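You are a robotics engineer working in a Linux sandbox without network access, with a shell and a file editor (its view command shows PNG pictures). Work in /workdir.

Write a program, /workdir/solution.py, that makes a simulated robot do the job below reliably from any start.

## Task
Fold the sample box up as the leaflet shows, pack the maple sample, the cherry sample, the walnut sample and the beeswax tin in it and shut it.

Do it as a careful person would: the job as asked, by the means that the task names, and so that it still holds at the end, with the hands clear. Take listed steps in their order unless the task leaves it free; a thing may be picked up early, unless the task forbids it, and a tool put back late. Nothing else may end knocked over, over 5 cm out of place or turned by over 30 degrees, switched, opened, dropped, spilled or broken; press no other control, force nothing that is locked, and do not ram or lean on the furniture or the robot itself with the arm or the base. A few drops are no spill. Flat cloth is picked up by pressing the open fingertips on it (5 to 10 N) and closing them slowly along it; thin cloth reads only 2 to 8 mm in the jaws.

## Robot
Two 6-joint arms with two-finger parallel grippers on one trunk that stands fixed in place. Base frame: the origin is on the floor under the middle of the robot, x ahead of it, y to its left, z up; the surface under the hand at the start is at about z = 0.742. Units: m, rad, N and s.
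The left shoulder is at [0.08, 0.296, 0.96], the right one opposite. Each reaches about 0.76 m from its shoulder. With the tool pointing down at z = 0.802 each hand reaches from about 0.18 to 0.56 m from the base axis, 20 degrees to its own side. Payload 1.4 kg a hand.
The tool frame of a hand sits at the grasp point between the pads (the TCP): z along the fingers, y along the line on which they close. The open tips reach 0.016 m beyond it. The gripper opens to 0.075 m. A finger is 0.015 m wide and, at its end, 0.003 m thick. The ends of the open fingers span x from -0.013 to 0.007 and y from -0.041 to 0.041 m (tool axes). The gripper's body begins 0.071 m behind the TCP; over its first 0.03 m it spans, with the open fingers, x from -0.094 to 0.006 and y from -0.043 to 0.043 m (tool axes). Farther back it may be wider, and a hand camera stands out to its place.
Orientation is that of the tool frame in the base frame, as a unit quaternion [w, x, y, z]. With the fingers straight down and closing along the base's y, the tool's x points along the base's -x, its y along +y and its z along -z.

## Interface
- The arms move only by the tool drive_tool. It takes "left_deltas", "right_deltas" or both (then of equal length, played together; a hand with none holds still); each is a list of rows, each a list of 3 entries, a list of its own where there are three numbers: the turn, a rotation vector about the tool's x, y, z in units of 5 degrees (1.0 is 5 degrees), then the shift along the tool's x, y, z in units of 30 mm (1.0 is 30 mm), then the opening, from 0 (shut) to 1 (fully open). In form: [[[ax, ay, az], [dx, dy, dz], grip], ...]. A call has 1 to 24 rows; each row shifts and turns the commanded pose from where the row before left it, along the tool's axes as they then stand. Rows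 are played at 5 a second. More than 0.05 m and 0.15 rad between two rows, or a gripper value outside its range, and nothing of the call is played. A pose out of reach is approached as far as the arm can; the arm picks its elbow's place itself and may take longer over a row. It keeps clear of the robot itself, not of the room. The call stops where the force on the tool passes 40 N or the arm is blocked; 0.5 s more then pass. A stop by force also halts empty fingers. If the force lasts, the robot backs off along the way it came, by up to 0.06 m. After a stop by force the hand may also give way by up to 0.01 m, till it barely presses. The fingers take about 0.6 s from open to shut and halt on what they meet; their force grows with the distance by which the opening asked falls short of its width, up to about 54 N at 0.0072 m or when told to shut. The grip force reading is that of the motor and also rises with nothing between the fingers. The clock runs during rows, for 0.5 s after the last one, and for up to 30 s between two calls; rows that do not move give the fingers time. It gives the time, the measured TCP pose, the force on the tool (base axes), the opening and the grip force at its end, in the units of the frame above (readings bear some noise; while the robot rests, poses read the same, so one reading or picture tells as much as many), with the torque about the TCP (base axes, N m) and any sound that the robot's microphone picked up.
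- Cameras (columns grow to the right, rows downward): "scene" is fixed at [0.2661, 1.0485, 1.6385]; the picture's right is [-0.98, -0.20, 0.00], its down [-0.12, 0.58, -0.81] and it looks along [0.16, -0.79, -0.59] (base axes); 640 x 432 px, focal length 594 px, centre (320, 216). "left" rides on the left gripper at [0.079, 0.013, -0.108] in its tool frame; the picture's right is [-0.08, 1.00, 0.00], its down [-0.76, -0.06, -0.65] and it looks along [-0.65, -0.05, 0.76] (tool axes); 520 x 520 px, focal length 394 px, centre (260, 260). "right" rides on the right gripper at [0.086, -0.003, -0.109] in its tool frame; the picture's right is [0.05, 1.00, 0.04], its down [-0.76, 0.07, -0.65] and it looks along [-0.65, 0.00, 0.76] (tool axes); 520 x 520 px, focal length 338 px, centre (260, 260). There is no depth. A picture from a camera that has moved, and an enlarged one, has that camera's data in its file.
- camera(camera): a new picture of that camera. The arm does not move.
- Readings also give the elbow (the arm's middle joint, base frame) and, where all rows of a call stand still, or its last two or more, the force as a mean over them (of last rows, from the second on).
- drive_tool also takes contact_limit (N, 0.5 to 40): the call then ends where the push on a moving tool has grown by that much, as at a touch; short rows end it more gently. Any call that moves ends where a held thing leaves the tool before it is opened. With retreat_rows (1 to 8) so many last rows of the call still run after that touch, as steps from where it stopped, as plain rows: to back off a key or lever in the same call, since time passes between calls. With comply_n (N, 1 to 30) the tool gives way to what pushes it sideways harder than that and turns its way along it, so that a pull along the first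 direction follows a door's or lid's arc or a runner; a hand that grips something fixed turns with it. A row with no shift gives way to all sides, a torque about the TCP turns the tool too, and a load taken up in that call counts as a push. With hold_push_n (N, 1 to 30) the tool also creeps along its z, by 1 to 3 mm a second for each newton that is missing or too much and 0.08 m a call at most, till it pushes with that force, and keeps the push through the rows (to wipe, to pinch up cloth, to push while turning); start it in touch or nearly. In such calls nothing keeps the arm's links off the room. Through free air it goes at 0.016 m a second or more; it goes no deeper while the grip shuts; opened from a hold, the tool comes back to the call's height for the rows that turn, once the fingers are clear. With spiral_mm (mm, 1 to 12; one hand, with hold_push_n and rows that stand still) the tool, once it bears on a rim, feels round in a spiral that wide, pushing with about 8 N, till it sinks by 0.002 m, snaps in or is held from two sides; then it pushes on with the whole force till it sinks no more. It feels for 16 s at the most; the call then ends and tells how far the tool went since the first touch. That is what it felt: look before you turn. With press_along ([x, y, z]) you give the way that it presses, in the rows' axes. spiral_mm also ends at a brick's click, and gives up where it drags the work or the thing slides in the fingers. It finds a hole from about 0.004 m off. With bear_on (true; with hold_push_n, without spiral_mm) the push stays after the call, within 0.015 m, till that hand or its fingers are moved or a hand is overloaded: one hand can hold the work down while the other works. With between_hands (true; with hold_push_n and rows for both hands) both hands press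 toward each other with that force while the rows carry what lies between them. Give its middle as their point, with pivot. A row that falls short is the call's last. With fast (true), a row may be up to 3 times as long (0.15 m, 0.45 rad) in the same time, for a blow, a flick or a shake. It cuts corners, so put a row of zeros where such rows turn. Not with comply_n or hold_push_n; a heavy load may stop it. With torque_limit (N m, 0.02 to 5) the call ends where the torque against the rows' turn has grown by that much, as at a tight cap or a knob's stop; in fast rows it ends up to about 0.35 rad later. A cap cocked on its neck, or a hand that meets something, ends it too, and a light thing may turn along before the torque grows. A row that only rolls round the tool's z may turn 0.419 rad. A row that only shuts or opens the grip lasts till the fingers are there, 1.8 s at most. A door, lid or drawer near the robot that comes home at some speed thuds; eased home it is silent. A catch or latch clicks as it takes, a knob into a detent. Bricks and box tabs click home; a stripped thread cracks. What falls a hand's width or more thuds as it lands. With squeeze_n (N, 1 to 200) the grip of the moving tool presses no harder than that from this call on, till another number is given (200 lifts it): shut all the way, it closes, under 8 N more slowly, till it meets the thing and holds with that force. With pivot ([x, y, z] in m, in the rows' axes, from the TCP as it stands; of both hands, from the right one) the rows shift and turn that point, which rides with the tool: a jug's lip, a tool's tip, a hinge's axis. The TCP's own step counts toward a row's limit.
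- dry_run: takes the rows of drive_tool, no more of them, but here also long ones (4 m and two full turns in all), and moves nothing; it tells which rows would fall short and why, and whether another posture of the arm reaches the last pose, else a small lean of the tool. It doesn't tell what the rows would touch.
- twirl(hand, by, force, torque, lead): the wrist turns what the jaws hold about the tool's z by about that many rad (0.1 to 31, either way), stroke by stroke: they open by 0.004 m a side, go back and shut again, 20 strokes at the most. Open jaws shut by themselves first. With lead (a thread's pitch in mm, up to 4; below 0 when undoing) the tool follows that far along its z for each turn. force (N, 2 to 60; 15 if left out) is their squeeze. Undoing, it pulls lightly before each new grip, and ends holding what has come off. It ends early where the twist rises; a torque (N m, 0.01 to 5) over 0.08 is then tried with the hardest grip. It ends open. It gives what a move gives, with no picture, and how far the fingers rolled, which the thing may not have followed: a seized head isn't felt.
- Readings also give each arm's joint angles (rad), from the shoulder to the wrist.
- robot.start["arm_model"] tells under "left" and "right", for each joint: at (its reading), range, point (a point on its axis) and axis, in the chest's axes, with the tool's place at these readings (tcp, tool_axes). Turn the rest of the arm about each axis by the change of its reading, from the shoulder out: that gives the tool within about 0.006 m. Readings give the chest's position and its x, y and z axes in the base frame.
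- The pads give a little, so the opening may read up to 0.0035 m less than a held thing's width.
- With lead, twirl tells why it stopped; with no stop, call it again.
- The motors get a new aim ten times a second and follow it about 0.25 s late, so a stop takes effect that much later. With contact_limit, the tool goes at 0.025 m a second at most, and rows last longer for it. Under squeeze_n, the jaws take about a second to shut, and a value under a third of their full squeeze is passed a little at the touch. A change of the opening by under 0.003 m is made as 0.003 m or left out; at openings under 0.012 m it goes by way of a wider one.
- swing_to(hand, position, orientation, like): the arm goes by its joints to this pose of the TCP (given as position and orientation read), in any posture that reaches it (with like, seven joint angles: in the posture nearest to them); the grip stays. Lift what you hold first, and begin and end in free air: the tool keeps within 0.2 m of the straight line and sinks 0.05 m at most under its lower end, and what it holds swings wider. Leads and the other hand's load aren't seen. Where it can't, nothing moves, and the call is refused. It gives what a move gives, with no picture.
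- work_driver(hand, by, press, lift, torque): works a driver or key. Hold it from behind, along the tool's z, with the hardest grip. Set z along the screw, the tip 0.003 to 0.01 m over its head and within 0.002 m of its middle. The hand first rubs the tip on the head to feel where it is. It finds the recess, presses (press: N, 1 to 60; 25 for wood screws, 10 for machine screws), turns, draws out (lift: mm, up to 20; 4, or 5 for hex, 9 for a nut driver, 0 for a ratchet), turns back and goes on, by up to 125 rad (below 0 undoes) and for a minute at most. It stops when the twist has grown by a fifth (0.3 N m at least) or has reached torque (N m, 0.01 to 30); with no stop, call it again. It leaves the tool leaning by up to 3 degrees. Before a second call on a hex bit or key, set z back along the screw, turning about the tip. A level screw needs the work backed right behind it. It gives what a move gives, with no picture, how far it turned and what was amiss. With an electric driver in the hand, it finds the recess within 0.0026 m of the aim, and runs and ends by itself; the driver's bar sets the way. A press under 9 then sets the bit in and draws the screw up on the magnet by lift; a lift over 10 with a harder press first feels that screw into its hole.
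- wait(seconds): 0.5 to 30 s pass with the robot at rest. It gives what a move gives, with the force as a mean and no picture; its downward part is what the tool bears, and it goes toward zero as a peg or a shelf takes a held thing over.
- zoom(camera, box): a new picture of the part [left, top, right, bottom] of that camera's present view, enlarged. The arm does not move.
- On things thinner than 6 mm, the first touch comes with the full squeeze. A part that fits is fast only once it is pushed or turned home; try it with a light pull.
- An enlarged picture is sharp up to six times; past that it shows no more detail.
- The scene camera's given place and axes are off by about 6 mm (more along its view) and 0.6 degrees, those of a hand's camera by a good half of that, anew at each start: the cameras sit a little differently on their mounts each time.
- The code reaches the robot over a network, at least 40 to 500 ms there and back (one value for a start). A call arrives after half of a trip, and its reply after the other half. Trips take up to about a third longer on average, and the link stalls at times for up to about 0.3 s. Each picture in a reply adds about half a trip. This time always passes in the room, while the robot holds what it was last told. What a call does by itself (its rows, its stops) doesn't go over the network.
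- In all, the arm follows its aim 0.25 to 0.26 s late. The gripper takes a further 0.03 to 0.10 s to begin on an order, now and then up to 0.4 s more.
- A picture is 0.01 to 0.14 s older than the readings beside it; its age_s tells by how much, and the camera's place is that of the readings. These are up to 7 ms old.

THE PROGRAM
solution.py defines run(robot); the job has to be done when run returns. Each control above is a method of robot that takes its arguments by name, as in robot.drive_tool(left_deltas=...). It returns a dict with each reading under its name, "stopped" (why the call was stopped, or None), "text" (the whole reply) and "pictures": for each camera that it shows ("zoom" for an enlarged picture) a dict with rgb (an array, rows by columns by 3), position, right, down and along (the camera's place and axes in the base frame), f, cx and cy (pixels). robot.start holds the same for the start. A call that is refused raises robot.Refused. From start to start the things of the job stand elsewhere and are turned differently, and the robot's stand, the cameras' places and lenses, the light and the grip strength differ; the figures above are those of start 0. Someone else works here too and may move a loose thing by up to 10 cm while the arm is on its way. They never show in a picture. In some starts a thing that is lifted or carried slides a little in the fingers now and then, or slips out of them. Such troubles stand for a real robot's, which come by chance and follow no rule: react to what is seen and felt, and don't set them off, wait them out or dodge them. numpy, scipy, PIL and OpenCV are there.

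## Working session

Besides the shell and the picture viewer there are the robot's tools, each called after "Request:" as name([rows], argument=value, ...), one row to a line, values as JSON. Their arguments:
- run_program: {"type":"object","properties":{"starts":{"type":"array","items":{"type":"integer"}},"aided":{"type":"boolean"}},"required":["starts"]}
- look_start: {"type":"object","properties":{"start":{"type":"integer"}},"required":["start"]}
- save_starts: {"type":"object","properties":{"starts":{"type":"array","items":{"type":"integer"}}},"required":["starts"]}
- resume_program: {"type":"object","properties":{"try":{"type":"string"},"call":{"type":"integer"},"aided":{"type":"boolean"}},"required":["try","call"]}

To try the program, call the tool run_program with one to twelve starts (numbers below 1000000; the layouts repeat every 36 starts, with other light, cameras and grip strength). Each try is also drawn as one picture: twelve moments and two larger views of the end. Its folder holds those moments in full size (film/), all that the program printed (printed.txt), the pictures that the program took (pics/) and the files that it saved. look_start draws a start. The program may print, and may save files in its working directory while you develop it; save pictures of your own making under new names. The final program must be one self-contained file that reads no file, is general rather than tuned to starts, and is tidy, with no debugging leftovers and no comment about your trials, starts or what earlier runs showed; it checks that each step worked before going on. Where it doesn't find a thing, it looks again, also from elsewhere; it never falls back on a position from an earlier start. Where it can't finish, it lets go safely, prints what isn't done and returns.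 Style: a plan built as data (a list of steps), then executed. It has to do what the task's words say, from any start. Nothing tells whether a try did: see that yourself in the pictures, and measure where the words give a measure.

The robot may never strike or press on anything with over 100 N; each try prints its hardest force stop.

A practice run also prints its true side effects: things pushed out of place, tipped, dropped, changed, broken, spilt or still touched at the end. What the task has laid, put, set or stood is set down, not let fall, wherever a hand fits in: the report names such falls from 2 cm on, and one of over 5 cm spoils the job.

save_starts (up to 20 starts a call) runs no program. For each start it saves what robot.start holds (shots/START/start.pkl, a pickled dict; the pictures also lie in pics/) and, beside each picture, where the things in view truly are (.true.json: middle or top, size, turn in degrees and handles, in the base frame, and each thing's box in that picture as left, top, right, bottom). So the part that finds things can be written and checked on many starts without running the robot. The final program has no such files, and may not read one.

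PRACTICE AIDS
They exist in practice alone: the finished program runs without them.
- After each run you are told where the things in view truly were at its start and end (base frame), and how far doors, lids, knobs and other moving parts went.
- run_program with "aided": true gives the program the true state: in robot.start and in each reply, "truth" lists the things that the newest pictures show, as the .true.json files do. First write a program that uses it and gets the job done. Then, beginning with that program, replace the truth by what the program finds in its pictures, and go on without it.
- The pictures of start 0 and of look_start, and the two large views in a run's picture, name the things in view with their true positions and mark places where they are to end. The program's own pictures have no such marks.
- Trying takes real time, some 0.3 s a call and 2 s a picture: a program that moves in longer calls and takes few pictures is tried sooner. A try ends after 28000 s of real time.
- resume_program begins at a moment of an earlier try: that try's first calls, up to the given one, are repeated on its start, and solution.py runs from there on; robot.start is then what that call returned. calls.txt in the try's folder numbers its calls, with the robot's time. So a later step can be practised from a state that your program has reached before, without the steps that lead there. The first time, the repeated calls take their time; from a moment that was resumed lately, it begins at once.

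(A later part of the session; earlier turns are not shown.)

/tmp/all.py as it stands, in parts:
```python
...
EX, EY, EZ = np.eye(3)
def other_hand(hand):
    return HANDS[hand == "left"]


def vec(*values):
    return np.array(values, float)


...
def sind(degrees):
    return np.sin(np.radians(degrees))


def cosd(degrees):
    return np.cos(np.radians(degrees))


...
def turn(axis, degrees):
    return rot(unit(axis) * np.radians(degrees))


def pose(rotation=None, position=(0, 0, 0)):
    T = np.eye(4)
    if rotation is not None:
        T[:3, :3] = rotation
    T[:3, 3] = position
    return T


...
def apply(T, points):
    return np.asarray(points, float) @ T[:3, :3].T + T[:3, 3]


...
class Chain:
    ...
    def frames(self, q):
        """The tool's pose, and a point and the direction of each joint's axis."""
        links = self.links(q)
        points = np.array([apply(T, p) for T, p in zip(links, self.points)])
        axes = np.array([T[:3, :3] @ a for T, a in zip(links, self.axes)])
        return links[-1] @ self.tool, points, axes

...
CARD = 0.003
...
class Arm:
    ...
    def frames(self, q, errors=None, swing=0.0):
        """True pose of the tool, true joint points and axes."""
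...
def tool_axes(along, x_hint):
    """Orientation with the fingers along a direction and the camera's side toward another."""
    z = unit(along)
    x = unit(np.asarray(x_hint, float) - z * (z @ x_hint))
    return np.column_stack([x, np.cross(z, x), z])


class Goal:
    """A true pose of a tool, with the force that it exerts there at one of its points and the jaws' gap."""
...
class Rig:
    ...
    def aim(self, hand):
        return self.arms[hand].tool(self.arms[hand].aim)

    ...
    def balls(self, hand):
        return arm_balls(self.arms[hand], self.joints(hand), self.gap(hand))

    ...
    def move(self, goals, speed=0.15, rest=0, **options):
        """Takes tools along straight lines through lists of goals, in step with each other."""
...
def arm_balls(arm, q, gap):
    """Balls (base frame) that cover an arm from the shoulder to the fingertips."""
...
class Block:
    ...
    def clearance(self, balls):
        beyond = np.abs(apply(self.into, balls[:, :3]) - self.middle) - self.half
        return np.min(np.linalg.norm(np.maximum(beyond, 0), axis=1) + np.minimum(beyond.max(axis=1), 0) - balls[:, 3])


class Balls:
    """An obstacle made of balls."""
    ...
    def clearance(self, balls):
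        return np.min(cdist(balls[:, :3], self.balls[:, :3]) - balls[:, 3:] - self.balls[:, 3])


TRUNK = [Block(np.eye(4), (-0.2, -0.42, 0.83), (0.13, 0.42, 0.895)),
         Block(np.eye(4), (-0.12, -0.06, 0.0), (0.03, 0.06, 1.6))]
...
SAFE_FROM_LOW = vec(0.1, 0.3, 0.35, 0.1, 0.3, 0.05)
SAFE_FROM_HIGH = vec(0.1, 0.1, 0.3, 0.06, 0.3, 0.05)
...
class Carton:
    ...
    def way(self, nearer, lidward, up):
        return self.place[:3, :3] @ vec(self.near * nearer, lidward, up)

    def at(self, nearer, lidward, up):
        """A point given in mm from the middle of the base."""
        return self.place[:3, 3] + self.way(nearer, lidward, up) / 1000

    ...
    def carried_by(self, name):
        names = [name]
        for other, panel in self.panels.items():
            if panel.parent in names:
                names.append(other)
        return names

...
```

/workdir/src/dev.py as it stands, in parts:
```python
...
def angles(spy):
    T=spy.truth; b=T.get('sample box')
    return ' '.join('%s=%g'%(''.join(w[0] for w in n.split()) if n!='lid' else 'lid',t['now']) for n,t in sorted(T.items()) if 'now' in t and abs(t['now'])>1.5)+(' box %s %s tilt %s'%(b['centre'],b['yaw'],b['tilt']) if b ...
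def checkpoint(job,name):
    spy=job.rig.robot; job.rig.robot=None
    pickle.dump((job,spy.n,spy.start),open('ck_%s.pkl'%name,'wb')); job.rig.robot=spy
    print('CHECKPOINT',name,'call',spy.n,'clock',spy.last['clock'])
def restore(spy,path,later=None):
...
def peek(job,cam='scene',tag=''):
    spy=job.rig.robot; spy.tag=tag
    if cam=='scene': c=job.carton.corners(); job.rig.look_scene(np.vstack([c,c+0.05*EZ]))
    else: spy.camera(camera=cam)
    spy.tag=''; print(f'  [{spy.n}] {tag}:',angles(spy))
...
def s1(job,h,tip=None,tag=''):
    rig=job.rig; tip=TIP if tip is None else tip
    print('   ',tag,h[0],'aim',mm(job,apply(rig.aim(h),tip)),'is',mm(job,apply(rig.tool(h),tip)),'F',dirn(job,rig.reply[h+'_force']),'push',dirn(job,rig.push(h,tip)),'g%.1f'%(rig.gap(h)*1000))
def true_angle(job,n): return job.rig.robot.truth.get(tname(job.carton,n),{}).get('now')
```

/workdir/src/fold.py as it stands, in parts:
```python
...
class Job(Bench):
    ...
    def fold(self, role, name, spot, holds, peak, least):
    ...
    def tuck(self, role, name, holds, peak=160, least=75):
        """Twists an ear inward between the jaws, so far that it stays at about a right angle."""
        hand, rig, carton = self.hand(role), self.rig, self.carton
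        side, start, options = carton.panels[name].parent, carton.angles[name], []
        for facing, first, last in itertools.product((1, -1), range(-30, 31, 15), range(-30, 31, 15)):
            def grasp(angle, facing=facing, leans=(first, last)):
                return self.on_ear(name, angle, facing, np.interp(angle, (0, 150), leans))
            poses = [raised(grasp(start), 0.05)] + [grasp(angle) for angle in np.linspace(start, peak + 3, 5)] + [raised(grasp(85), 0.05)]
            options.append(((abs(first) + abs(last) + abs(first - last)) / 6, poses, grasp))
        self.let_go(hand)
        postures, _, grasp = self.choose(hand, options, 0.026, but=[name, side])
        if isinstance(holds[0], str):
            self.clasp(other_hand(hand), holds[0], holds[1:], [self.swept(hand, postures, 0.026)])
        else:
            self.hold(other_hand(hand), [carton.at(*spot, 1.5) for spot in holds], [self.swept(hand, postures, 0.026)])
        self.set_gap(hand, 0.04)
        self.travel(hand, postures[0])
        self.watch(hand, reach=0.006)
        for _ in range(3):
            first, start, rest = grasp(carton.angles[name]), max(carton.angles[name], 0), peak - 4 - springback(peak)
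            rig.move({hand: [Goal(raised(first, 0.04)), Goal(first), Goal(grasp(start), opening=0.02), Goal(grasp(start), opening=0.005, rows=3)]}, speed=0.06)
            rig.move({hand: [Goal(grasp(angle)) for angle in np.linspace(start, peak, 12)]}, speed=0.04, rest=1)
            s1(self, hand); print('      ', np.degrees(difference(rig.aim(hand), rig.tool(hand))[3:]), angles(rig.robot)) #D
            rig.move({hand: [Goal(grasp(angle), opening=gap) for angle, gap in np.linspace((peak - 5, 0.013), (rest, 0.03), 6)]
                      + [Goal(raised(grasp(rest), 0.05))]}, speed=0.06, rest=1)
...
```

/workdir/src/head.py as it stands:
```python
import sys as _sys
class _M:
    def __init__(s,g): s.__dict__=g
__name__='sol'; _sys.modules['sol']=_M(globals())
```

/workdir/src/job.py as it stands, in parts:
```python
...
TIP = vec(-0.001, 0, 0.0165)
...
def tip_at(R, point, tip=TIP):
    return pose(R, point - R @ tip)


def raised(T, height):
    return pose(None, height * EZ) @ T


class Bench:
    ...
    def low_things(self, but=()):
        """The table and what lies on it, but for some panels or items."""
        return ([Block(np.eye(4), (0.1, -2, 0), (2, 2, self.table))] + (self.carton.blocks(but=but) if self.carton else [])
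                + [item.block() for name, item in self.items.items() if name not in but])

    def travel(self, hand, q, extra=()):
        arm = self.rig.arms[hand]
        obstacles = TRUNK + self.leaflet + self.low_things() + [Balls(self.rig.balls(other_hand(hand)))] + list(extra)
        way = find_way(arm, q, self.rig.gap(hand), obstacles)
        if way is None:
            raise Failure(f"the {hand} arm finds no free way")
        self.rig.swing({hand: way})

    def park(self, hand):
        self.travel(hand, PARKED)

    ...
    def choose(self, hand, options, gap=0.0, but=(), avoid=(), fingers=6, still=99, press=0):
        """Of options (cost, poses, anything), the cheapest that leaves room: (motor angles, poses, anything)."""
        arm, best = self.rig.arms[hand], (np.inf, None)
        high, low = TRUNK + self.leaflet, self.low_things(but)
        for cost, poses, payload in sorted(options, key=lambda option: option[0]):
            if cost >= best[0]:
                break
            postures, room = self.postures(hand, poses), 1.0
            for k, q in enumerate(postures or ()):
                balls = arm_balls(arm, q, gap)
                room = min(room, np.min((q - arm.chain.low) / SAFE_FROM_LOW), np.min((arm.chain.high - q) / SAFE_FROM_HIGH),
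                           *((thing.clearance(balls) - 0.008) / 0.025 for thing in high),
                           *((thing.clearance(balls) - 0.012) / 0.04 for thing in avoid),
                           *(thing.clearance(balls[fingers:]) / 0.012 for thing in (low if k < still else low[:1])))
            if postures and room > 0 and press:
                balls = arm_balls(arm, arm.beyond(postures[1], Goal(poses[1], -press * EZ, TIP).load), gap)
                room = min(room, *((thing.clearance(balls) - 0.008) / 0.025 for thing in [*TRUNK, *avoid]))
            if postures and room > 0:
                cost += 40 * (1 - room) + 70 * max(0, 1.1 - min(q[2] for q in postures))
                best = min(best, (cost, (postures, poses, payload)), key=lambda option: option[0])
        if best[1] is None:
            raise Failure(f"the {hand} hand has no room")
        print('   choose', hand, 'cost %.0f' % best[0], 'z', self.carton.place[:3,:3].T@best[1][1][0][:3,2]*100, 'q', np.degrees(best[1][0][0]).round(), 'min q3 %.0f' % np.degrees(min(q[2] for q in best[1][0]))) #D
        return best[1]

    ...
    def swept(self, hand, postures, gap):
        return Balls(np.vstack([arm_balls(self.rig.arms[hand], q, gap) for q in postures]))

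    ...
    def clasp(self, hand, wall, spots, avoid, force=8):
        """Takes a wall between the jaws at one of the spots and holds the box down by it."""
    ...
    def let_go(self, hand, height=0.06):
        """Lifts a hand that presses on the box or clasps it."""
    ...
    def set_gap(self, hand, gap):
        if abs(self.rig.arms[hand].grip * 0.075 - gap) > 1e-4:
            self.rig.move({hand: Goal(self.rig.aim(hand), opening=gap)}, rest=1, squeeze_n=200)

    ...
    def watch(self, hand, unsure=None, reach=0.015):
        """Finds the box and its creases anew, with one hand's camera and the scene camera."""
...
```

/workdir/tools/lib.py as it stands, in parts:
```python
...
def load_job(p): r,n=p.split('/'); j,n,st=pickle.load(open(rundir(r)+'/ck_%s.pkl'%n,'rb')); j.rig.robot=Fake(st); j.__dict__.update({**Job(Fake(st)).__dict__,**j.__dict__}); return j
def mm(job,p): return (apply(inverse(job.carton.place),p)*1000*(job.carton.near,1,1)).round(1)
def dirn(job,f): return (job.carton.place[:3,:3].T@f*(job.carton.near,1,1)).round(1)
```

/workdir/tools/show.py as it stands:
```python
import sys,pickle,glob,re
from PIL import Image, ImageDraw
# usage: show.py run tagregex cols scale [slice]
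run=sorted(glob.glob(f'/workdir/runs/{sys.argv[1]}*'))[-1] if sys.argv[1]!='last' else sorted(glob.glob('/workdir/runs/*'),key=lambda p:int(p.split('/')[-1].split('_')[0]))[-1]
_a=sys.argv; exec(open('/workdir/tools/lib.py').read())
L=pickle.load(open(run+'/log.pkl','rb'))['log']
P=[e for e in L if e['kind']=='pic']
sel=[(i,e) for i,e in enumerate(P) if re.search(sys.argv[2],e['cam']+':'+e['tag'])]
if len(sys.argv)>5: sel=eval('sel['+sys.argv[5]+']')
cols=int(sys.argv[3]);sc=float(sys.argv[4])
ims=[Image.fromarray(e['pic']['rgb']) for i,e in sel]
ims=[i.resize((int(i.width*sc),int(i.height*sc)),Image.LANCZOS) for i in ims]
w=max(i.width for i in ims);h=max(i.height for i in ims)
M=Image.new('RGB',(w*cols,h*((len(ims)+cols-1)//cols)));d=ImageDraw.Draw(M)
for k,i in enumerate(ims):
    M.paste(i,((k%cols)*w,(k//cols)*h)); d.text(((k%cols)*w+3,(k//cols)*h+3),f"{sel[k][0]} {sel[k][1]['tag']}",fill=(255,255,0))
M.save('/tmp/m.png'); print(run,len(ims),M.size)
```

```bash
cd /workdir && python3 - <<'E'
s=open('src/fold.py').read()
s=s.replace('''        postures, _, grasp = self.choose(hand, options, 0.026, but=[name, side])
        if isinstance(holds[0], str):
            self.clasp(other_hand(hand), holds[0], holds[1:], [self.swept(hand, postures, 0.026)])
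        else:
''','''        if isinstance(holds[0], str):
            self.clasp(other_hand(hand), holds[0], holds[1:], [Balls(np.array([[*carton.at(0, 60, 150), 0.12]]))])
            postures, _, grasp = self.choose(hand, options, 0.026, but=[name, side], avoid=[Balls(rig.balls(other_hand(hand)))])
        else:
            postures, _, grasp = self.choose(hand, options, 0.026, but=[name, side])
''')
open('src/fold.py','w').write(s)
s=open('src/job.py').read()
s=s.replace('''best = min(best, (cost, (postures, poses, payload)), key''','''best = min(best, (cost, (postures, poses, payload), room), key''').replace("'cost %.0f' % best[0],","'cost %.0f room %.2f' % (best[0], best[2]),")
open('src/job.py','w').write(s)
E
cat > exp/a5.py <<'E'
def main(spy):
    job=restore(spy,'064/fbe'); c=job.carton; rig=job.rig
    T=rig.aim('left'); d=vec(0.02,0,0)
    rig.move({'left':[Goal(T),Goal(pose(None,d)@T)]},speed=0.03); c.place=pose(None,d)@c.place
    job.let_go('left'); job.watch('right')
    job.tuck('lid','near back ear',['far side',(-96.5,-35),(-96.5,-20)]); checkpoint(job,'nbe')
E
./mk a5 d
```

```text
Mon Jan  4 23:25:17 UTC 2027

DRY FAIL Traceback (most recent call last):
  File "solution.py", line 1571, in run
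    try: main(spy)
  File "solution.py", line 1608, in main
    job.tuck('lid','near back ear',['far side',(-96.5,-35),(-96.5,-20)]); checkpoint(job,'nbe')
  File "solution.py", line 1428, in tuck
    self.clasp(other_hand(hand), holds[0], holds[1:], [Balls(np.array([[*carton.at(0, 60, 150), 0.12]]))])
  File "solution.py", line 1076, in clasp
    postures, (_, T), _ = self.choose(hand, options, 0.03, but=self.carton.carried_by(wall), avoid=avoid, press=force)
  File "solution.py", line 1040, in choose
    raise Failure(f"the {hand} hand has no room")
sol.Failure: the left hand has no room
```

```bash
cd /workdir && cat >> tools/lib.py <<'E'
def explain(job,hand,poses,gap=0.0,but=(),avoid=(),fingers=6):
    arm=job.rig.arms[hand]; ps=job.postures(hand,poses)
    if ps is None: return 'out of reach'
    B=[arm_balls(arm,q,gap) for q in ps]; names=['table']+[n for n in job.carton.panels if n not in but]+list(job.items)
    low={n:min(t.clearance(b[fingers:]) for b in B) for n,t in zip(names,job.low_things(but))}; n=min(low,key=low.get)
    return 'lim %.1f high %.0f avoid %.0f low %s %.0f q3 %.0f'%(min(min(np.min((q-arm.chain.low)/SAFE_FROM_LOW),np.min((arm.chain.high-q)/SAFE_FROM_HIGH)) for q in ps),1000*min(t.clearance(b) for t in TRUNK+job.leaflet for b in B),1000*min([t.clearance(b) for t in avoid for b in B]+[1]),n,1000*low[n],np.degrees(min(q[2] for q in ps)))
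E
cat > /tmp/t.py <<'E'
exec(open('/workdir/tools/lib.py').read())
job=load_job('064/fbe'); c=job.carton; rig=job.rig
c.place=pose(turn(EZ,180),(0.40,-0.01,c.place[2,3]))
for wall,u in (('far side',-96.5),('near side',96.5)):
  along=c.place[:3,:3]@c.panels[wall].axis
  for v in (-45,-20):
    for side in (1,-1):
        for lean in (-40,-20,0,20,40):
            T=tip_at(turn(np.cross(EZ,along),lean)@tool_axes(-EZ,side*along),c.at(u,v,28))
            if dirn(job,T[:3,2])[1]>=0: print(wall,v,'x',dirn(job,T[:3,0]),explain(job,'left',[raised(T,.055),T],.03,c.carried_by(wall),[Balls(np.array([[*c.at(0,60,150),.12]]))]))
E
python3 /tmp/t.py
```

```text
far side -45 x [-0.   0.8  0.6] lim 2.8 high 49 avoid 16 low front wall -12 q3 81
far side -45 x [-0.   0.9  0.3] lim 2.8 high 50 avoid -24 low wall top -11 q3 69
far side -45 x [0. 1. 0.] lim 0.9 high 45 avoid -47 low inner wall 3 q3 48
far side -45 x [ 0.  -0.8 -0.6] lim 2.9 high 52 avoid -18 low wall top 4 q3 72
far side -45 x [ 0.  -0.9 -0.3] lim 2.4 high 46 avoid -47 low wall top 17 q3 49
far side -45 x [ 0. -1.  0.] out of reach
far side -20 x [-0.   0.8  0.6] lim 2.4 high 48 avoid -2 low front wall -16 q3 79
far side -20 x [-0.   0.9  0.3] lim 1.7 high 49 avoid -35 low wall top 0 q3 66
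far side -20 x [0. 1. 0.] out of reach
far side -20 x [ 0.  -0.8 -0.6] lim 3.0 high 50 avoid -37 low inner wall 18 q3 68
far side -20 x [ 0.  -0.9 -0.3] lim 1.9 high 43 avoid -62 low inner wall 35 q3 40
far side -20 x [ 0. -1.  0.] out of reach
near side -45 x [ 0. -1.  0.] lim 4.5 high 61 avoid -66 low inner wall 30 q3 93
near side -45 x [ 0.  -0.9 -0.3] lim 3.4 high 67 avoid -47 low wall top 17 q3 113
near side -45 x [ 0.  -0.8 -0.6] lim 2.5 high 69 avoid -18 low wall top 4 q3 129
near side -45 x [0. 1. 0.] out of reach
near side -45 x [-0.   0.9  0.3] out of reach
near side -45 x [-0.   0.8  0.6] out of reach
near side -20 x [ 0. -1.  0.] lim 4.2 high 59 avoid -72 low base 48 q3 86
near side -20 x [ 0.  -0.9 -0.3] lim 3.6 high 66 avoid -62 low inner wall 35 q3 108
near side -20 x [ 0.  -0.8 -0.6] lim 2.7 high 68 avoid -37 low inner wall 18 q3 126
near side -20 x [0. 1. 0.] out of reach
near side -20 x [-0.   0.9  0.3] out of reach
near side -20 x [-0.   0.8  0.6] out of reach
```

```bash
cd /workdir && sed -i 's/carton.at(0, 60, 150), 0.12/carton.at(0, 60, 150), 0.08/' src/fold.py && sed -i 's/(-96.5,-35),(-96.5,-20)/(-96.5,-38)/' exp/a5.py && ./mk a5 d
```

```text
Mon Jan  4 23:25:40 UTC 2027
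   choose left cost 56 room 0.11 z [ -0.   64.3 -76.6] q [ 22.  52.  68.  46.  52. -63.] min q3 68
   choose right cost 21 room 0.60 z [  3.4 -25.9 -96.5] q [ 24.   8. 137.  31.  75. 116.] min q3 91
DRY OK
```

Request:
resume_program(try="064_start12", call=484, aided=true)

```text
start 12: the program ran to its end; ended at 1376 s after 22 calls; force stops 0; side effects: sample box left side is still touched; picture: runs/065_start12/film.png
truly, at the start (base frame, m): sample box middle [0.47, 0.077, 0.736], turned -169.0 degrees; maple sample middle [0.347, 0.424, 0.743], turned 20.0 degrees; sample box inside top [0.47, 0.075, 0.737], turned -169.0 degrees; cherry sample middle [0.718, 0.369, 0.743], turned -112.0 degrees; walnut sample middle [0.46, 0.465, 0.743], turned 63.0 degrees; beeswax tin middle [0.41, -0.308, 0.743], turned -160.0 degrees; sample box right front ear middle [0.33, 0.159, 0.736], turned to -0.0 degrees (shut 90.0, open 0.0); sample box right back ear middle [0.37, -0.051, 0.736], turned to 0.0 degrees (shut 90.0, open 0.0); sample box right side middle [0.35, 0.054, 0.736], turned to 0.0 degrees (shut 90.0, open 0.0); sample box inner wall middle [0.439, 0.238, 0.736], turned to -0.0 degrees (shut 90.0, open 0.0); sample box wall top middle [0.444, 0.21, 0.736], turned to -0.0 degrees (shut 90.0, open 0.0); sample box front wall middle [0.45, 0.182, 0.736], turned to -0.0 degrees (shut 90.0, open 0.0); sample box right lid wing middle [0.4, -0.153, 0.736], turned to 0.0 degrees (shut 90.0, open 0.0); sample box back wall middle [0.49, -0.029, 0.736], turned to -0.0 degrees (shut 90.0, open 0.0); sample box lid middle [0.509, -0.129, 0.736], turned to 0.0 degrees (shut 90.0, open 0.0); sample box left front ear middle [0.57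, 0.205, 0.736], turned to -0.0 degrees (shut 90.0, open 0.0)
truly, at the end (base frame, m): sample box middle [0.392, -0.005, 0.736], turned 177.0 degrees; maple sample middle [0.347, 0.424, 0.743], turned 20.0 degrees; sample box inside top [0.392, -0.007, 0.737], turned 177.0 degrees; cherry sample middle [0.718, 0.369, 0.743], turned -112.0 degrees; walnut sample middle [0.46, 0.465, 0.743], turned 63.0 degrees; sample box left side middle [0.489, -0.011, 0.761], turned to 89.5 degrees (shut 90.0, open 0.0); sample box right back ear middle [0.32, -0.081, 0.762], turned to 87.8 degrees (shut 90.0, open 0.0); sample box inner wall middle [0.396, 0.069, 0.761], turned to 86.7 degrees (shut 90.0, open 0.0); sample box wall top middle [0.396, 0.073, 0.787], turned to 92.5 degrees (shut 90.0, open 0.0); sample box front wall middle [0.396, 0.076, 0.761], turned to 89.5 degrees (shut 90.0, open 0.0); sample box right side middle [0.296, 0.0, 0.761], turned to 89.5 degrees (shut 90.0, open 0.0); sample box back wall middle [0.386, -0.113, 0.736], turned to 0.0 degrees (shut 90.0, open 0.0); sample box left back ear middle [0.456, -0.092, 0.762], turned to 80.8 degrees (shut 90.0, open 0.0); sample box right lid wing middle [0.292, -0.213, 0.755], turned to 99.7 degrees (shut 90.0, open 0.0); sample box lid middle [0.381, -0.214, 0.736], turned to -0.0 degrees (shut 90.0, open 0.0); sample box left lid wing middle [0.47, -0.222, 0.755], turned to 99.4 degrees (shut 90.0, open 0.0)
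truly, parts that move: sample box right front ear turns from 90 (shut) to 0 (open) degrees: -0 at the start, -0 to -0 on the way, -0 at the end; sample box right back ear turns from 90 (shut) to 0 (open) degrees: 0 at the start, -35.9 to 159.4 on the way, 87.8 at the end; sample box right side turns from 90 (shut) to 0 (open) degrees: 0 at the start, 0 to 90.6 on the way, 89.5 at the end; sample box inner wall turns from 90 (shut) to 0 (open) degrees: -0 at the start, -0 to 86.7 on the way, 86.7 at the end; sample box wall top turns from 90 (shut) to 0 (open) degrees: -0 at the start, -0 to 92.5 on the way, 92.5 at the end; sample box front wall turns from 90 (shut) to 0 (open) degrees: -0 at the start, -0 to 89.5 on the way, 89.5 at the end; sample box right lid wing turns from 90 (shut) to 0 (open) degrees: 0 at the start, 0 to 99.7 on the way, 99.7 at the end; sample box back wall turns from 90 (shut) to 0 (open) degrees: -0 at the start, -0.1 to -0 on the way, 0 at the end
19] fit 381/614 moved [-2. -0.] -0.3 err [ 3. -3.  0.] tilt 0
CHECKPOINT nbe call 506 clock 1374.5
```

```bash
cd /workdir && ./out 60
```

```text
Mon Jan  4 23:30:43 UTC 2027
/workdir/runs/065_start12
  [488] watch iw=90(86.7)[14/31] fit 378/548 moved [-4.  1.] -2.1 err [ 5. -1.  0.] tilt 0
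   choose left cost 56 room 0.11 z [  0.   64.3 -76.6] q [ 22.  52.  67.  48.  52. -65.] min q3 67
   choose right cost 42 room 0.20 z [  3.  -50.  -86.5] q [ 19.   8. 146.  17.  61. 114.] min q3 86
  [494] watch iw=90(86.7)[1/25] fit 238/442 moved [-4.  0.] 0.0 err [ 4. -2.  0.] tilt 0
     r aim [84.6 47.9 26.1] is [83.1 45.9 25.4] F [-0.4 -0.5  0.5] push [-0.4  0.5  0.3] g5.3
       [ 0.7  0.4 -0.3] fw=89.5 iw=86.7 lbe=80.8 ls=89.7 rbe=154.7 rlw=99.7 rs=90.3 wt=92.5 box [0.393, -0.006, 0.736] 177.0 tilt 0
  [500] watch iw=90(86.7)[9/41] ns=89(90.2)[54/84] nbe=70(67.8)[10/17] fit 357/584 moved [-1. -0.] -0.7 err [ 4. -2.  0.] tilt 0
     r aim [90.  46.5 26.3] is [85.  46.4 25.2] F [-2.4 -2.9  0.6] push [0.  0.3 0.8] g5.9
       [ 0.7 -0.2 -1.9] fw=89.5 iw=86.7 lbe=80.8 ls=89.7 rbe=159.4 rlw=99.7 rs=89.4 wt=92.5 box [0.393, -0.006, 0.736] 177.0 tilt 0
  [506] watch iw=90(86.7)[15/53] ns=88(89.5)[51/85] nbe=90(87.8)[12/19] fit 381/614 moved [-2. -0.] -0.3 err [ 3. -3.  0.] tilt 0
CHECKPOINT nbe call 506 clock 1374.5
```

```bash
cd /workdir && cat >> src/fold.py <<'E'

    def lidding(self, angle, depth, share=1.0, nearer=0):
        """The goal for the fingers that push the lid by its far edge; back wall and lid are bent by the angle in all."""
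        carton, front = self.carton, self.carton.way(0, -1, 0)
        wall = np.interp(angle, (0, 25, 100, 180), (0, 15, 88, 90))
        T = carton.frames({"back wall": wall, "lid": angle - wall})["lid"]
        edge = 0.328 if carton.angles["flap"] < 45 else 0.287
        lean = np.interp(angle, (20, 90), (4, 25))
        R = turn(np.cross(front, EZ), lean) @ tool_axes(-EZ, front)
        tip = apply(T, (carton.near * nearer, edge, -CARD / 2)) + depth * (R[:, 2] if angle + lean < 90 else -T[:3, 1])
        rise, size = np.interp(angle, (0, 70, 100, 180), (15, 20, -15, -90)), np.interp(angle, (0, 25, 60, 100, 180), (4.5, 3, 1.2, 1.5, 1.5))
        point = TIP + 0.006 * EX
        return Goal(tip_at(R, tip, point), share * size * (cosd(rise) * front + sind(rise) * EZ), point)
E
cat > exp/a5.py <<'E'
def main(spy):
    job=restore(spy,'065/nbe'); c=job.carton; rig=job.rig; h='right'; u=0.055; P=TIP+0.006*EX
    job.park('right')
    job.clasp('left','front wall',[(0,-78)],[])
    L=lambda a,d,s=1.0: job.lidding(a,d,s,u)
    back=pose(None,c.way(0,0.007,0))
    ps,_,_=job.choose(h,[(0,[raised(back@L(0,0).pose,0.06)]+[L(a,0.015).pose for a in (30,60,90,120,150,180)],None)],0.02,but=list(c.panels))
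    print(np.degrees(ps).round())
    job.set_gap(h,0.02); job.travel(h,ps[0]); job.watch(h); checkpoint(job,'pre')
    T=back@L(0,0).pose; g=L(0,0)
    rig.move({h:[Goal(raised(T,0.02)),Goal(T),Goal(T,-3*EZ,P),Goal(g.pose,g.load[:3]-3*EZ,P,rows=4)]},speed=0.04); s1(job,h,P)
    for a in (5,10,20,30,45):
        rig.move({h:[L(a-2.5,0),L(a,0)]},speed=0.02); s1(job,h,P,str(a)); print('      ',true_angle(job,'back wall'),true_angle(job,'lid'))
    peek(job,'scene','up')
    rig.move({h:[L(35,0,0.8),L(25,0,0.6),L(15,0,0.3),Goal(back@back@L(12,0).pose)]},speed=0.04); peek(job,'scene','rest'); peek(job,h,'rest')
    checkpoint(job,'lifted')
E
./mk a5 d
```

```text
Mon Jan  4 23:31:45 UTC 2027
   choose left cost 0 room 1.00 z [   0.    0. -100.] q [30. 47. 71. 65. 89. 26.] min q3 71
DRY FAIL Traceback (most recent call last):
  File "solution.py", line 1584, in run
    try: main(spy)
  File "solution.py", line 1622, in main
    ps,_,_=job.choose(h,[(0,[raised(back@L(0,0).pose,0.06)]+[L(a,0.015).pose for a in (30,60,90,120,150,180)],None)],0.02,but=list(c.panels))
  File "solution.py", line 1040, in choose
    raise Failure(f"the {hand} hand has no room")
sol.Failure: the right hand has no room
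```

```bash
cd /workdir && cat > /tmp/t.py <<'E'
exec(open('/workdir/tools/lib.py').read())
job=load_job('065/nbe'); c=job.carton; rig=job.rig
for a in (0,30,60,90,120,150,180):
    T=job.lidding(a,0.015*(a>0),1,0.055).pose
    p=job.postures('right',[T])
    print(a,mm(job,T[:3,3]),dirn(job,T[:3,2]),explain(job,'right',[T],.02,list(c.panels)),p and np.degrees(p[0]).round())
E
python3 /tmp/t.py
```

```text
0 [ 55.  293.1  14.6] [ 0.  -0.1 -1. ] lim 2.2 high 65 avoid 1000 low table 20 q3 137 [-12.  25. 137.  20.  86.  81.]
30 [ 55.  269.2  94.2] [ 0.  -0.1 -1. ] lim 2.5 high 68 avoid 1000 low table 98 q3 132 [ -8.  10. 132.  39.  83.  85.]
60 [ 55.  198.7 171.6] [ 0.  -0.3 -1. ] lim 3.0 high 69 avoid 1000 low table 172 q3 124 [  2.   2. 124.  54.  74.  95.]
90 [ 55.  104.9 202.3] [ 0.  -0.4 -0.9] lim 2.1 high 69 avoid 1000 low table 199 q3 120 [ 17.   2. 120.  49.  66. 112.]
120 [ 55.   25.9 185.4] [ 0.  -0.4 -0.9] out of reach None
150 [ 55.  -26.4 134.9] [ 0.  -0.4 -0.9] out of reach None
180 [ 55.  -46.5  65.3] [ 0.  -0.4 -0.9] out of reach None
```

```bash
cd /workdir && python3 - <<'E'
s=open('src/fold.py').read()
s=s[:s.index('    def lidding')]+'''    def lidding(self, angle, depth, share=1.0, nearer=0, gap=0.0):
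        """The goal for the fingers that push the lid by its far edge; back wall and lid are bent by the angle in all."""
        carton, front = self.carton, self.carton.way(0, -1, 0)
        wall = np.interp(angle, (0, 25, 100, 180), (0, 15, 88, 90))
        T = carton.frames({"back wall": wall, "lid": angle - wall})["lid"]
        edge = 0.328 if carton.angles["flap"] < 45 else 0.287
        R = turn(np.cross(front, EZ), 8 if gap else 25) @ tool_axes(-EZ, carton.way(1, 0, 0))
        tip = apply(T, (carton.near * nearer, edge, -CARD / 2)) + depth * (carton.way(0, -sind(10), -cosd(10)) if angle < 80 else -T[:3, 1])
        rise, size = np.interp(angle, (0, 70, 100, 180), (15, 20, -15, -90)), np.interp(angle, (0, 25, 60, 100, 180), (4.5, 3, 1.2, 1.5, 1.5))
        point = TIP + np.sign(R[:, 1] @ front) * (-gap / 2 if gap else 0.003) * EY
        return Goal(tip_at(R, tip, point), share * size * (cosd(rise) * front + sind(rise) * EZ), point)
'''
open('src/fold.py','w').write(s)
E
cat > exp/a5.py <<'E'
def main(spy):
    job=restore(spy,'065/nbe'); c=job.carton; rig=job.rig; h='right'; u=0.045
    job.park('right')
    job.clasp('left','front wall',[(0,-78)],[])
    L=lambda a,d,s=1.0: job.lidding(a,d,s,u,0.06)
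    P=TIP+np.sign(L(0,0).pose[:3,1]@c.way(0,1,0))*0.03*EY
    back=pose(None,c.way(0,0.007,0))
    ps,_,_=job.choose(h,[(0,[raised(back@L(0,0).pose,0.07)]+[job.lidding(a,0.015).pose for a in (30,60,90,120,150,180)],None)],0.02,but=list(c.panels))
    print(np.degrees(ps).round())
    job.set_gap(h,0.06); job.travel(h,ps[0]); job.watch(h); checkpoint(job,'pre')
    T=back@L(0,0).pose; g=L(0,0)
    rig.move({h:[Goal(raised(T,0.02)),Goal(T),Goal(T,-3*EZ,P),Goal(g.pose,g.load[:3]-3*EZ,P,rows=4)]},speed=0.04); s1(job,h,P)
    for a in (5,10,20,30,45):
        rig.move({h:[L(a-2.5,0),L(a,0)]},speed=0.02); s1(job,h,P,str(a)); print('      ',true_angle(job,'back wall'),true_angle(job,'lid'))
    peek(job,'scene','up')
    rig.move({h:[L(35,0,0.8),L(25,0,0.6),L(15,0,0.3),Goal(back@back@L(12,0).pose)]},speed=0.04); peek(job,'scene','rest'); peek(job,h,'rest')
    checkpoint(job,'lifted')
E
./mk a5 d
```

```text
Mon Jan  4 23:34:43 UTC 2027
   choose left cost 0 room 1.00 z [   0.    0. -100.] q [30. 47. 71. 65. 89. 26.] min q3 71
   choose right cost 0 room 1.00 z [  0.  -13.9 -99. ] q [  0.  20. 119.  41.  82.   4.] min q3 81
DRY OK
```

Request:
resume_program(try="065_start12", call=506, aided=true)

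```text
start 12: the program ran to its end; ended at 1423 s after 18 calls; force stops 0; side effects: sample box front is still touched; sample box inner is still touched; picture: runs/066_start12/film.png
truly, at the start (base frame, m): sample box middle [0.47, 0.077, 0.736], turned -169.0 degrees; maple sample middle [0.347, 0.424, 0.743], turned 20.0 degrees; sample box inside top [0.47, 0.075, 0.737], turned -169.0 degrees; cherry sample middle [0.718, 0.369, 0.743], turned -112.0 degrees; walnut sample middle [0.46, 0.465, 0.743], turned 63.0 degrees; beeswax tin middle [0.41, -0.308, 0.743], turned -160.0 degrees; sample box right front ear middle [0.33, 0.159, 0.736], turned to -0.0 degrees (shut 90.0, open 0.0); sample box right back ear middle [0.37, -0.051, 0.736], turned to 0.0 degrees (shut 90.0, open 0.0); sample box right side middle [0.35, 0.054, 0.736], turned to 0.0 degrees (shut 90.0, open 0.0); sample box inner wall middle [0.439, 0.238, 0.736], turned to -0.0 degrees (shut 90.0, open 0.0); sample box wall top middle [0.444, 0.21, 0.736], turned to -0.0 degrees (shut 90.0, open 0.0); sample box front wall middle [0.45, 0.182, 0.736], turned to -0.0 degrees (shut 90.0, open 0.0); sample box right lid wing middle [0.4, -0.153, 0.736], turned to 0.0 degrees (shut 90.0, open 0.0); sample box back wall middle [0.49, -0.029, 0.736], turned to -0.0 degrees (shut 90.0, open 0.0); sample box lid middle [0.509, -0.129, 0.736], turned to 0.0 degrees (shut 90.0, open 0.0); sample box left front ear middle [0.57, 0.205, 0.736], turned to -0.0 degrees (shut 90.0, open 0.0)
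truly, at the end (base frame, m): sample box middle [0.387, -0.001, 0.736], turned 176.0 degrees; maple sample middle [0.347, 0.424, 0.743], turned 20.0 degrees; sample box inside top [0.387, -0.003, 0.737], turned 176.0 degrees; cherry sample middle [0.718, 0.369, 0.743], turned -112.0 degrees; walnut sample middle [0.46, 0.465, 0.743], turned 63.0 degrees; beeswax tin middle [0.409, -0.322, 0.743], turned -155.0 degrees; sample box wall top middle [0.393, 0.077, 0.787], turned to 91.4 degrees (shut 90.0, open 0.0); sample box front wall middle [0.393, 0.08, 0.761], turned to 90.5 degrees (shut 90.0, open 0.0); sample box lid flap middle [0.366, -0.283, 0.761], turned to 96.3 degrees (shut 90.0, open 0.0); sample box right lid wing middle [0.283, -0.206, 0.758], turned to 99.6 degrees (shut 90.0, open 0.0); sample box lid middle [0.372, -0.21, 0.738], turned to 1.0 degrees (shut 90.0, open 0.0); sample box right side middle [0.291, 0.006, 0.761], turned to 89.5 degrees (shut 90.0, open 0.0); sample box left side middle [0.484, -0.008, 0.761], turned to 89.4 degrees (shut 90.0, open 0.0); sample box left lid wing middle [0.46, -0.219, 0.758], turned to 99.3 degrees (shut 90.0, open 0.0); sample box right back ear middle [0.313, -0.075, 0.762], turned to 87.5 degrees (shut 90.0, open 0.0); sample box left back ear middle [0.449, -0.088, 0.762], turned to 81.0 degrees (shut 90.0, open 0.0)
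truly, parts that move: sample box right front ear turns from 90 (shut) to 0 (open) degrees: -0 at the start, -0 to -0 on the way, -0 at the end; sample box right back ear turns from 90 (shut) to 0 (open) degrees: 0 at the start, -35.9 to 159.4 on the way, 87.5 at the end; sample box right side turns from 90 (shut) to 0 (open) degrees: 0 at the start, 0 to 90.6 on the way, 89.5 at the end; sample box inner wall turns from 90 (shut) to 0 (open) degrees: -0 at the start, -0 to 89.1 on the way, 89.1 at the end; sample box wall top turns from 90 (shut) to 0 (open) degrees: -0 at the start, -0 to 92.5 on the way, 91.4 at the end; sample box front wall turns from 90 (shut) to 0 (open) degrees: -0 at the start, -0 to 90.5 on the way, 90.5 at the end; sample box right lid wing turns from 90 (shut) to 0 (open) degrees: 0 at the start, 0 to 99.7 on the way, 99.6 at the end; sample box back wall turns from 90 (shut) to 0 (open) degrees: -0 at the start, -0.1 to 17.3 on the way, 17.3 at the end
.6 rs=89.5 wt=91.4 box [0.387, -0.001, 0.736] 176.0 tilt 0
CHECKPOINT lifted call 524 clock 1421.6
```

```bash
cd /workdir && ./out 60; python3 tools/show.py last 'up|rest' 3 0.8
```

```text
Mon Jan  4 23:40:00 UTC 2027
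/workdir/runs/066_start12
   choose left cost 0 room 1.00 z [   0.    0. -100.] q [30. 47. 71. 65. 89. 26.] min q3 71
   choose right cost 0 room 1.00 z [  0.  -13.9 -99. ] q [  0.  20. 119.  41.  82.   4.] min q3 81
[[  0.  20. 119.  41.  82.   4.]
 [ -8.  30. 106.  46.  65.  -6.]
 [  3.  22.  99.  57.  65.   7.]
 [ 18.  23.  89.  58.  66.  23.]
 [ 28.  31.  83.  53.  68.  34.]
 [ 34.  39.  81.  44.  69.  40.]
 [ 36.  47.  83.  33.  70.  42.]]
  [514] watch  fit 420/577 moved [-4.  8.] -1.0 err [4. 0. 0.] tilt 0
CHECKPOINT pre call 514 clock 1396.3
     r aim [ 45.  287.   -1.5] is [ 43.4 284.6  -1.6] F [2.1 4.7 2.1] push [-0.4 -3.3 -2.3] g60.7
    5 r aim [ 45.  286.5  14.6] is [ 44.5 283.6  14.3] F [-0.2  3.9 -1.4] push [-0.6 -2.9  0.8] g60.5
       2.5 2.5
    10 r aim [ 45.  284.6  30.7] is [ 44.4 281.8  30.7] F [1.  5.2 1. ] push [-0.5 -2.8  0.5] g60.5
       5.3 4.9
    20 r aim [ 45.  277.1  62. ] is [ 44.7 274.1  61.7] F [ 4.7  2.9 -1.6] push [-0.6 -2.   0.7] g60.5
       10.8 9.5
    30 r aim [ 45.  264.   93.3] is [ 44.5 261.5  93.1] F [ 1.2  1.7 -1.9] push [-0.5 -1.7  0.6] g60.5
       17.3 13.2
    45 r aim [ 45.  233.9 137. ] is [ 41.4 228.1 137.8] F [ 4.   2.  -2.2] push [-0.2 -0.3 -0.2] g60.3
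       None 2.3
  [521] up: fw=90.4 lbe=81 llw=99.3 ls=89.4 lid=2.3 lf=99 rbe=87.5 rlw=99.6 rs=89.5 wt=91.4 box [0.387, -0.001, 0.736] 176.0 tilt 0
  [523] rest: fw=90.5 lbe=81 llw=99.3 ls=89.4 lf=96.3 rbe=87.5 rlw=99.6 rs=89.5 wt=91.4 box [0.387, -0.001, 0.736] 176.0 tilt 0
  [524] rest: fw=90.5 lbe=81 llw=99.3 ls=89.4 lf=96.3 rbe=87.5 rlw=99.6 rs=89.5 wt=91.4 box [0.387, -0.001, 0.736] 176.0 tilt 0
CHECKPOINT lifted call 524 clock 1421.6
/workdir/runs/066_start12 3 (1536, 416)
```

View /tmp/m.png

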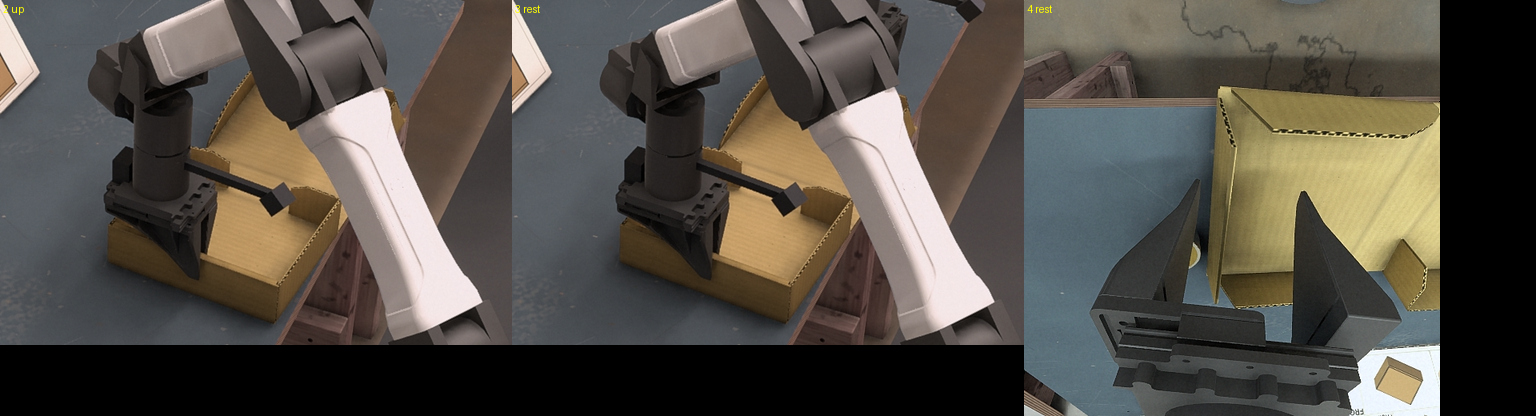

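```bash
cd /workdir && python3 - <<'E'
s=open('src/fold.py').read()
s=s[:s.index('    def lidding')]+'''    def lidding(self, angle, share=1.0, nearer=0):
        """The goal for the finger that pushes the lid by its far edge; back wall and lid are bent by the angle in all."""
        carton, front = self.carton, self.carton.way(0, -1, 0)
        wall = np.interp(angle, (0, 30, 100, 180), (0, 17, 88, 90))
        T = carton.frames({"back wall": wall, "lid": angle - wall})["lid"]
        edge = 0.328 if carton.angles["flap"] < 45 else 0.287
        R = turn(np.cross(front, EZ), np.interp(angle, (0, 15), (8, 30))) @ tool_axes(-EZ, carton.way(1, 0, 0))
        depth, gap = np.interp(angle, (15, 35), (0, 0.018)), np.interp(angle, (80, 110), (0.06, 0.04))
        tip = apply(T, (carton.near * nearer, edge, -CARD / 2)) + depth * (R[:, 2] if angle < 60 else -T[:3, 1])
        rise = np.interp(angle, (0, 30, 60, 100, 130, 180), (15, 5, 25, -10, -55, -80))
        size = np.interp(angle, (0, 30, 60, 100, 180), (4.5, 4, 1.2, 1.5, 1.5))
        point = TIP - np.sign(R[:, 1] @ front) * gap / 2 * EY
        return Goal(tip_at(R, tip, point), share * size * (cosd(rise) * front + sind(rise) * EZ), point, gap)
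'''
open('src/fold.py','w').write(s)
E
cat > exp/a5.py <<'E'
def main(spy):
    job=restore(spy,'066/pre'); c=job.carton; rig=job.rig; h='right'
    job.clasp('left','near side',[(96.5,-40)],[Balls(np.array([[*c.at(60, 60, 150), 0.08]]))])
    job.watch(h)
    L=lambda a,s=1.0: job.lidding(a,s,0.045)
    P=lambda: TIP+np.sign(L(0).pose[:3,1]@c.way(0,1,0))*rig.gap(h)/2*EY
    back=pose(None,c.way(0,0.007,0))
    T=back@L(0).pose; g=L(0)
    rig.move({h:[Goal(raised(T,0.02)),Goal(T),Goal(T,-3*EZ,P()),Goal(g.pose,g.load[:3]-3*EZ,P(),rows=4)]},speed=0.04); s1(job,h,P())
    for a in range(15,136,15):
        rig.move({h:[L(a-10),L(a-5),L(a)]},speed=0.03); s1(job,h,P(),str(a)); print('      ',true_angle(job,'back wall'),true_angle(job,'lid'))
        if a in (45,90,135): peek(job,'scene','up'); peek(job,h,'up')
    checkpoint(job,'lifted')
    job.let_go('left'); job.park('left')
    for a in (150,165,180):
        rig.move({h:[L(a-10),L(a-5),L(a)]},speed=0.03); s1(job,h,P(),str(a)); peek(job,'scene','up')
    rig.move({h:[L(180,8)]},speed=0.03,rest=3); peek(job,'scene','up')
    rig.move({h:[L(180,0),Goal(raised(L(180).pose,0.03))]},speed=0.03,rest=3); peek(job,'scene','up')
E
./mk a5 d
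```

```text
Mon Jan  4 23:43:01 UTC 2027

DRY FAIL Traceback (most recent call last):
  File "solution.py", line 1585, in run
    try: main(spy)
  File "solution.py", line 1619, in main
    job.clasp('left','near side',[(96.5,-40)],[Balls(np.array([[*c.at(60, 60, 150), 0.08]]))])
  File "solution.py", line 1076, in clasp
    postures, (_, T), _ = self.choose(hand, options, 0.03, but=self.carton.carried_by(wall), avoid=avoid, press=force)
  File "solution.py", line 1040, in choose
    raise Failure(f"the {hand} hand has no room")
sol.Failure: the left hand has no room
```

```bash
cd /workdir && sed -i 's/c.at(60, 60, 150), 0.08/c.at(0, 60, 150), 0.08/' exp/a5.py && ./mk a5 d
```

```text
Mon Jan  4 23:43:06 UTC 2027
   choose left cost 54 room 0.15 z [ -0.   64.3 -76.6] q [ 33.  14. 129.  18.  54. -54.] min q3 129
DRY OK
```

Request:
resume_program(try="066_start12", call=514, aided=true)

```text
start 12: the program ran to its end; ended at 1469 s after 33 calls; force stops 0; side effects: none; picture: runs/067_start12/film.png
truly, at the start (base frame, m): sample box middle [0.47, 0.077, 0.736], turned -169.0 degrees; maple sample middle [0.347, 0.424, 0.743], turned 20.0 degrees; sample box inside top [0.47, 0.075, 0.737], turned -169.0 degrees; cherry sample middle [0.718, 0.369, 0.743], turned -112.0 degrees; walnut sample middle [0.46, 0.465, 0.743], turned 63.0 degrees; beeswax tin middle [0.41, -0.308, 0.743], turned -160.0 degrees; sample box right front ear middle [0.33, 0.159, 0.736], turned to -0.0 degrees (shut 90.0, open 0.0); sample box right back ear middle [0.37, -0.051, 0.736], turned to 0.0 degrees (shut 90.0, open 0.0); sample box right side middle [0.35, 0.054, 0.736], turned to 0.0 degrees (shut 90.0, open 0.0); sample box inner wall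 middle [0.439, 0.238, 0.736], turned to -0.0 degrees (shut 90.0, open 0.0); sample box wall top middle [0.444, 0.21, 0.736], turned to -0.0 degrees (shut 90.0, open 0.0); sample box front wall middle [0.45, 0.182, 0.736], turned to -0.0 degrees (shut 90.0, open 0.0); sample box right lid wing middle [0.4, -0.153, 0.736], turned to 0.0 degrees (shut 90.0, open 0.0); sample box back wall middle [0.49, -0.029, 0.736], turned to -0.0 degrees (shut 90.0, open 0.0); sample box lid middle [0.509, -0.129, 0.736], turned to 0.0 degrees (shut 90.0, open 0.0); sample box left front ear middle [0.57, 0.205, 0.736], turned to -0.0 degrees (shut 90.0, open 0.0)
truly, at the end (base frame, m): sample box middle [0.381, 0.009, 0.736], turned 174.0 degrees; maple sample middle [0.347, 0.424, 0.743], turned 20.0 degrees; sample box inside top [0.381, 0.007, 0.737], turned 174.0 degrees; cherry sample middle [0.718, 0.369, 0.743], turned -112.0 degrees; walnut sample middle [0.46, 0.465, 0.743], turned 63.0 degrees; sample box wall top middle [0.389, 0.087, 0.787], turned to 90.1 degrees (shut 90.0, open 0.0); sample box inner wall middle [0.389, 0.083, 0.762], turned to 89.1 degrees (shut 90.0, open 0.0); sample box front wall middle [0.39, 0.091, 0.761], turned to 89.4 degrees (shut 90.0, open 0.0); sample box right side middle [0.285, 0.019, 0.762], turned to 90.2 degrees (shut 90.0, open 0.0); sample box right back ear middle [0.305, -0.063, 0.762], turned to 87.4 degrees (shut 90.0, open 0.0); sample box left side middle [0.477, -0.001, 0.762], turned to 89.5 degrees (shut 90.0, open 0.0); sample box left back ear middle [0.44, -0.081, 0.762], turned to 80.5 degrees (shut 90.0, open 0.0); sample box back wall middle [0.37, -0.098, 0.736], turned to -0.5 degrees (shut 90.0, open 0.0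); sample box right lid wing middle [0.271, -0.187, 0.772], turned to 99.6 degrees (shut 90.0, open 0.0); sample box lid middle [0.359, -0.197, 0.753], turned to 13.1 degrees (shut 90.0, open 0.0); sample box lid flap middle [0.352, -0.263, 0.789], turned to 99.0 degrees (shut 90.0, open 0.0)
truly, parts that move: sample box right front ear turns from 90 (shut) to 0 (open) degrees: -0 at the start, -0 to -0 on the way, -0 at the end; sample box right back ear turns from 90 (shut) to 0 (open) degrees: 0 at the start, 0 to 87.8 on the way, 87.4 at the end; sample box right side turns from 90 (shut) to 0 (open) degrees: 0 at the start, 0 to 90.2 on the way, 90.2 at the end; sample box inner wall turns from 90 (shut) to 0 (open) degrees: -0 at the start, -0 to 89.2 on the way, 89.1 at the end; sample box wall top turns from 90 (shut) to 0 (open) degrees: -0 at the start, -0 to 92.5 on the way, 90.1 at the end; sample box front wall turns from 90 (shut) to 0 (open) degrees: -0 at the start, -0 to 90.5 on the way, 89.4 at the end; sample box right lid wing turns from 90 (shut) to 0 (open) degrees: 0 at the start, 0 to 99.7 on the way, 99.6 at the end; sample box back wall turns from 90 (shut) to 0 (open) degrees: -0 at the start, -0.5 to 10.4 on the way, -0.5 at the end
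llw=99.3 ls=89.5 lid=13.1 rbe=87.4 rlw=99.6 rs=90.2 wt=90.1 box [0.381, 0.009, 0.736] 174.0 tilt 0
```

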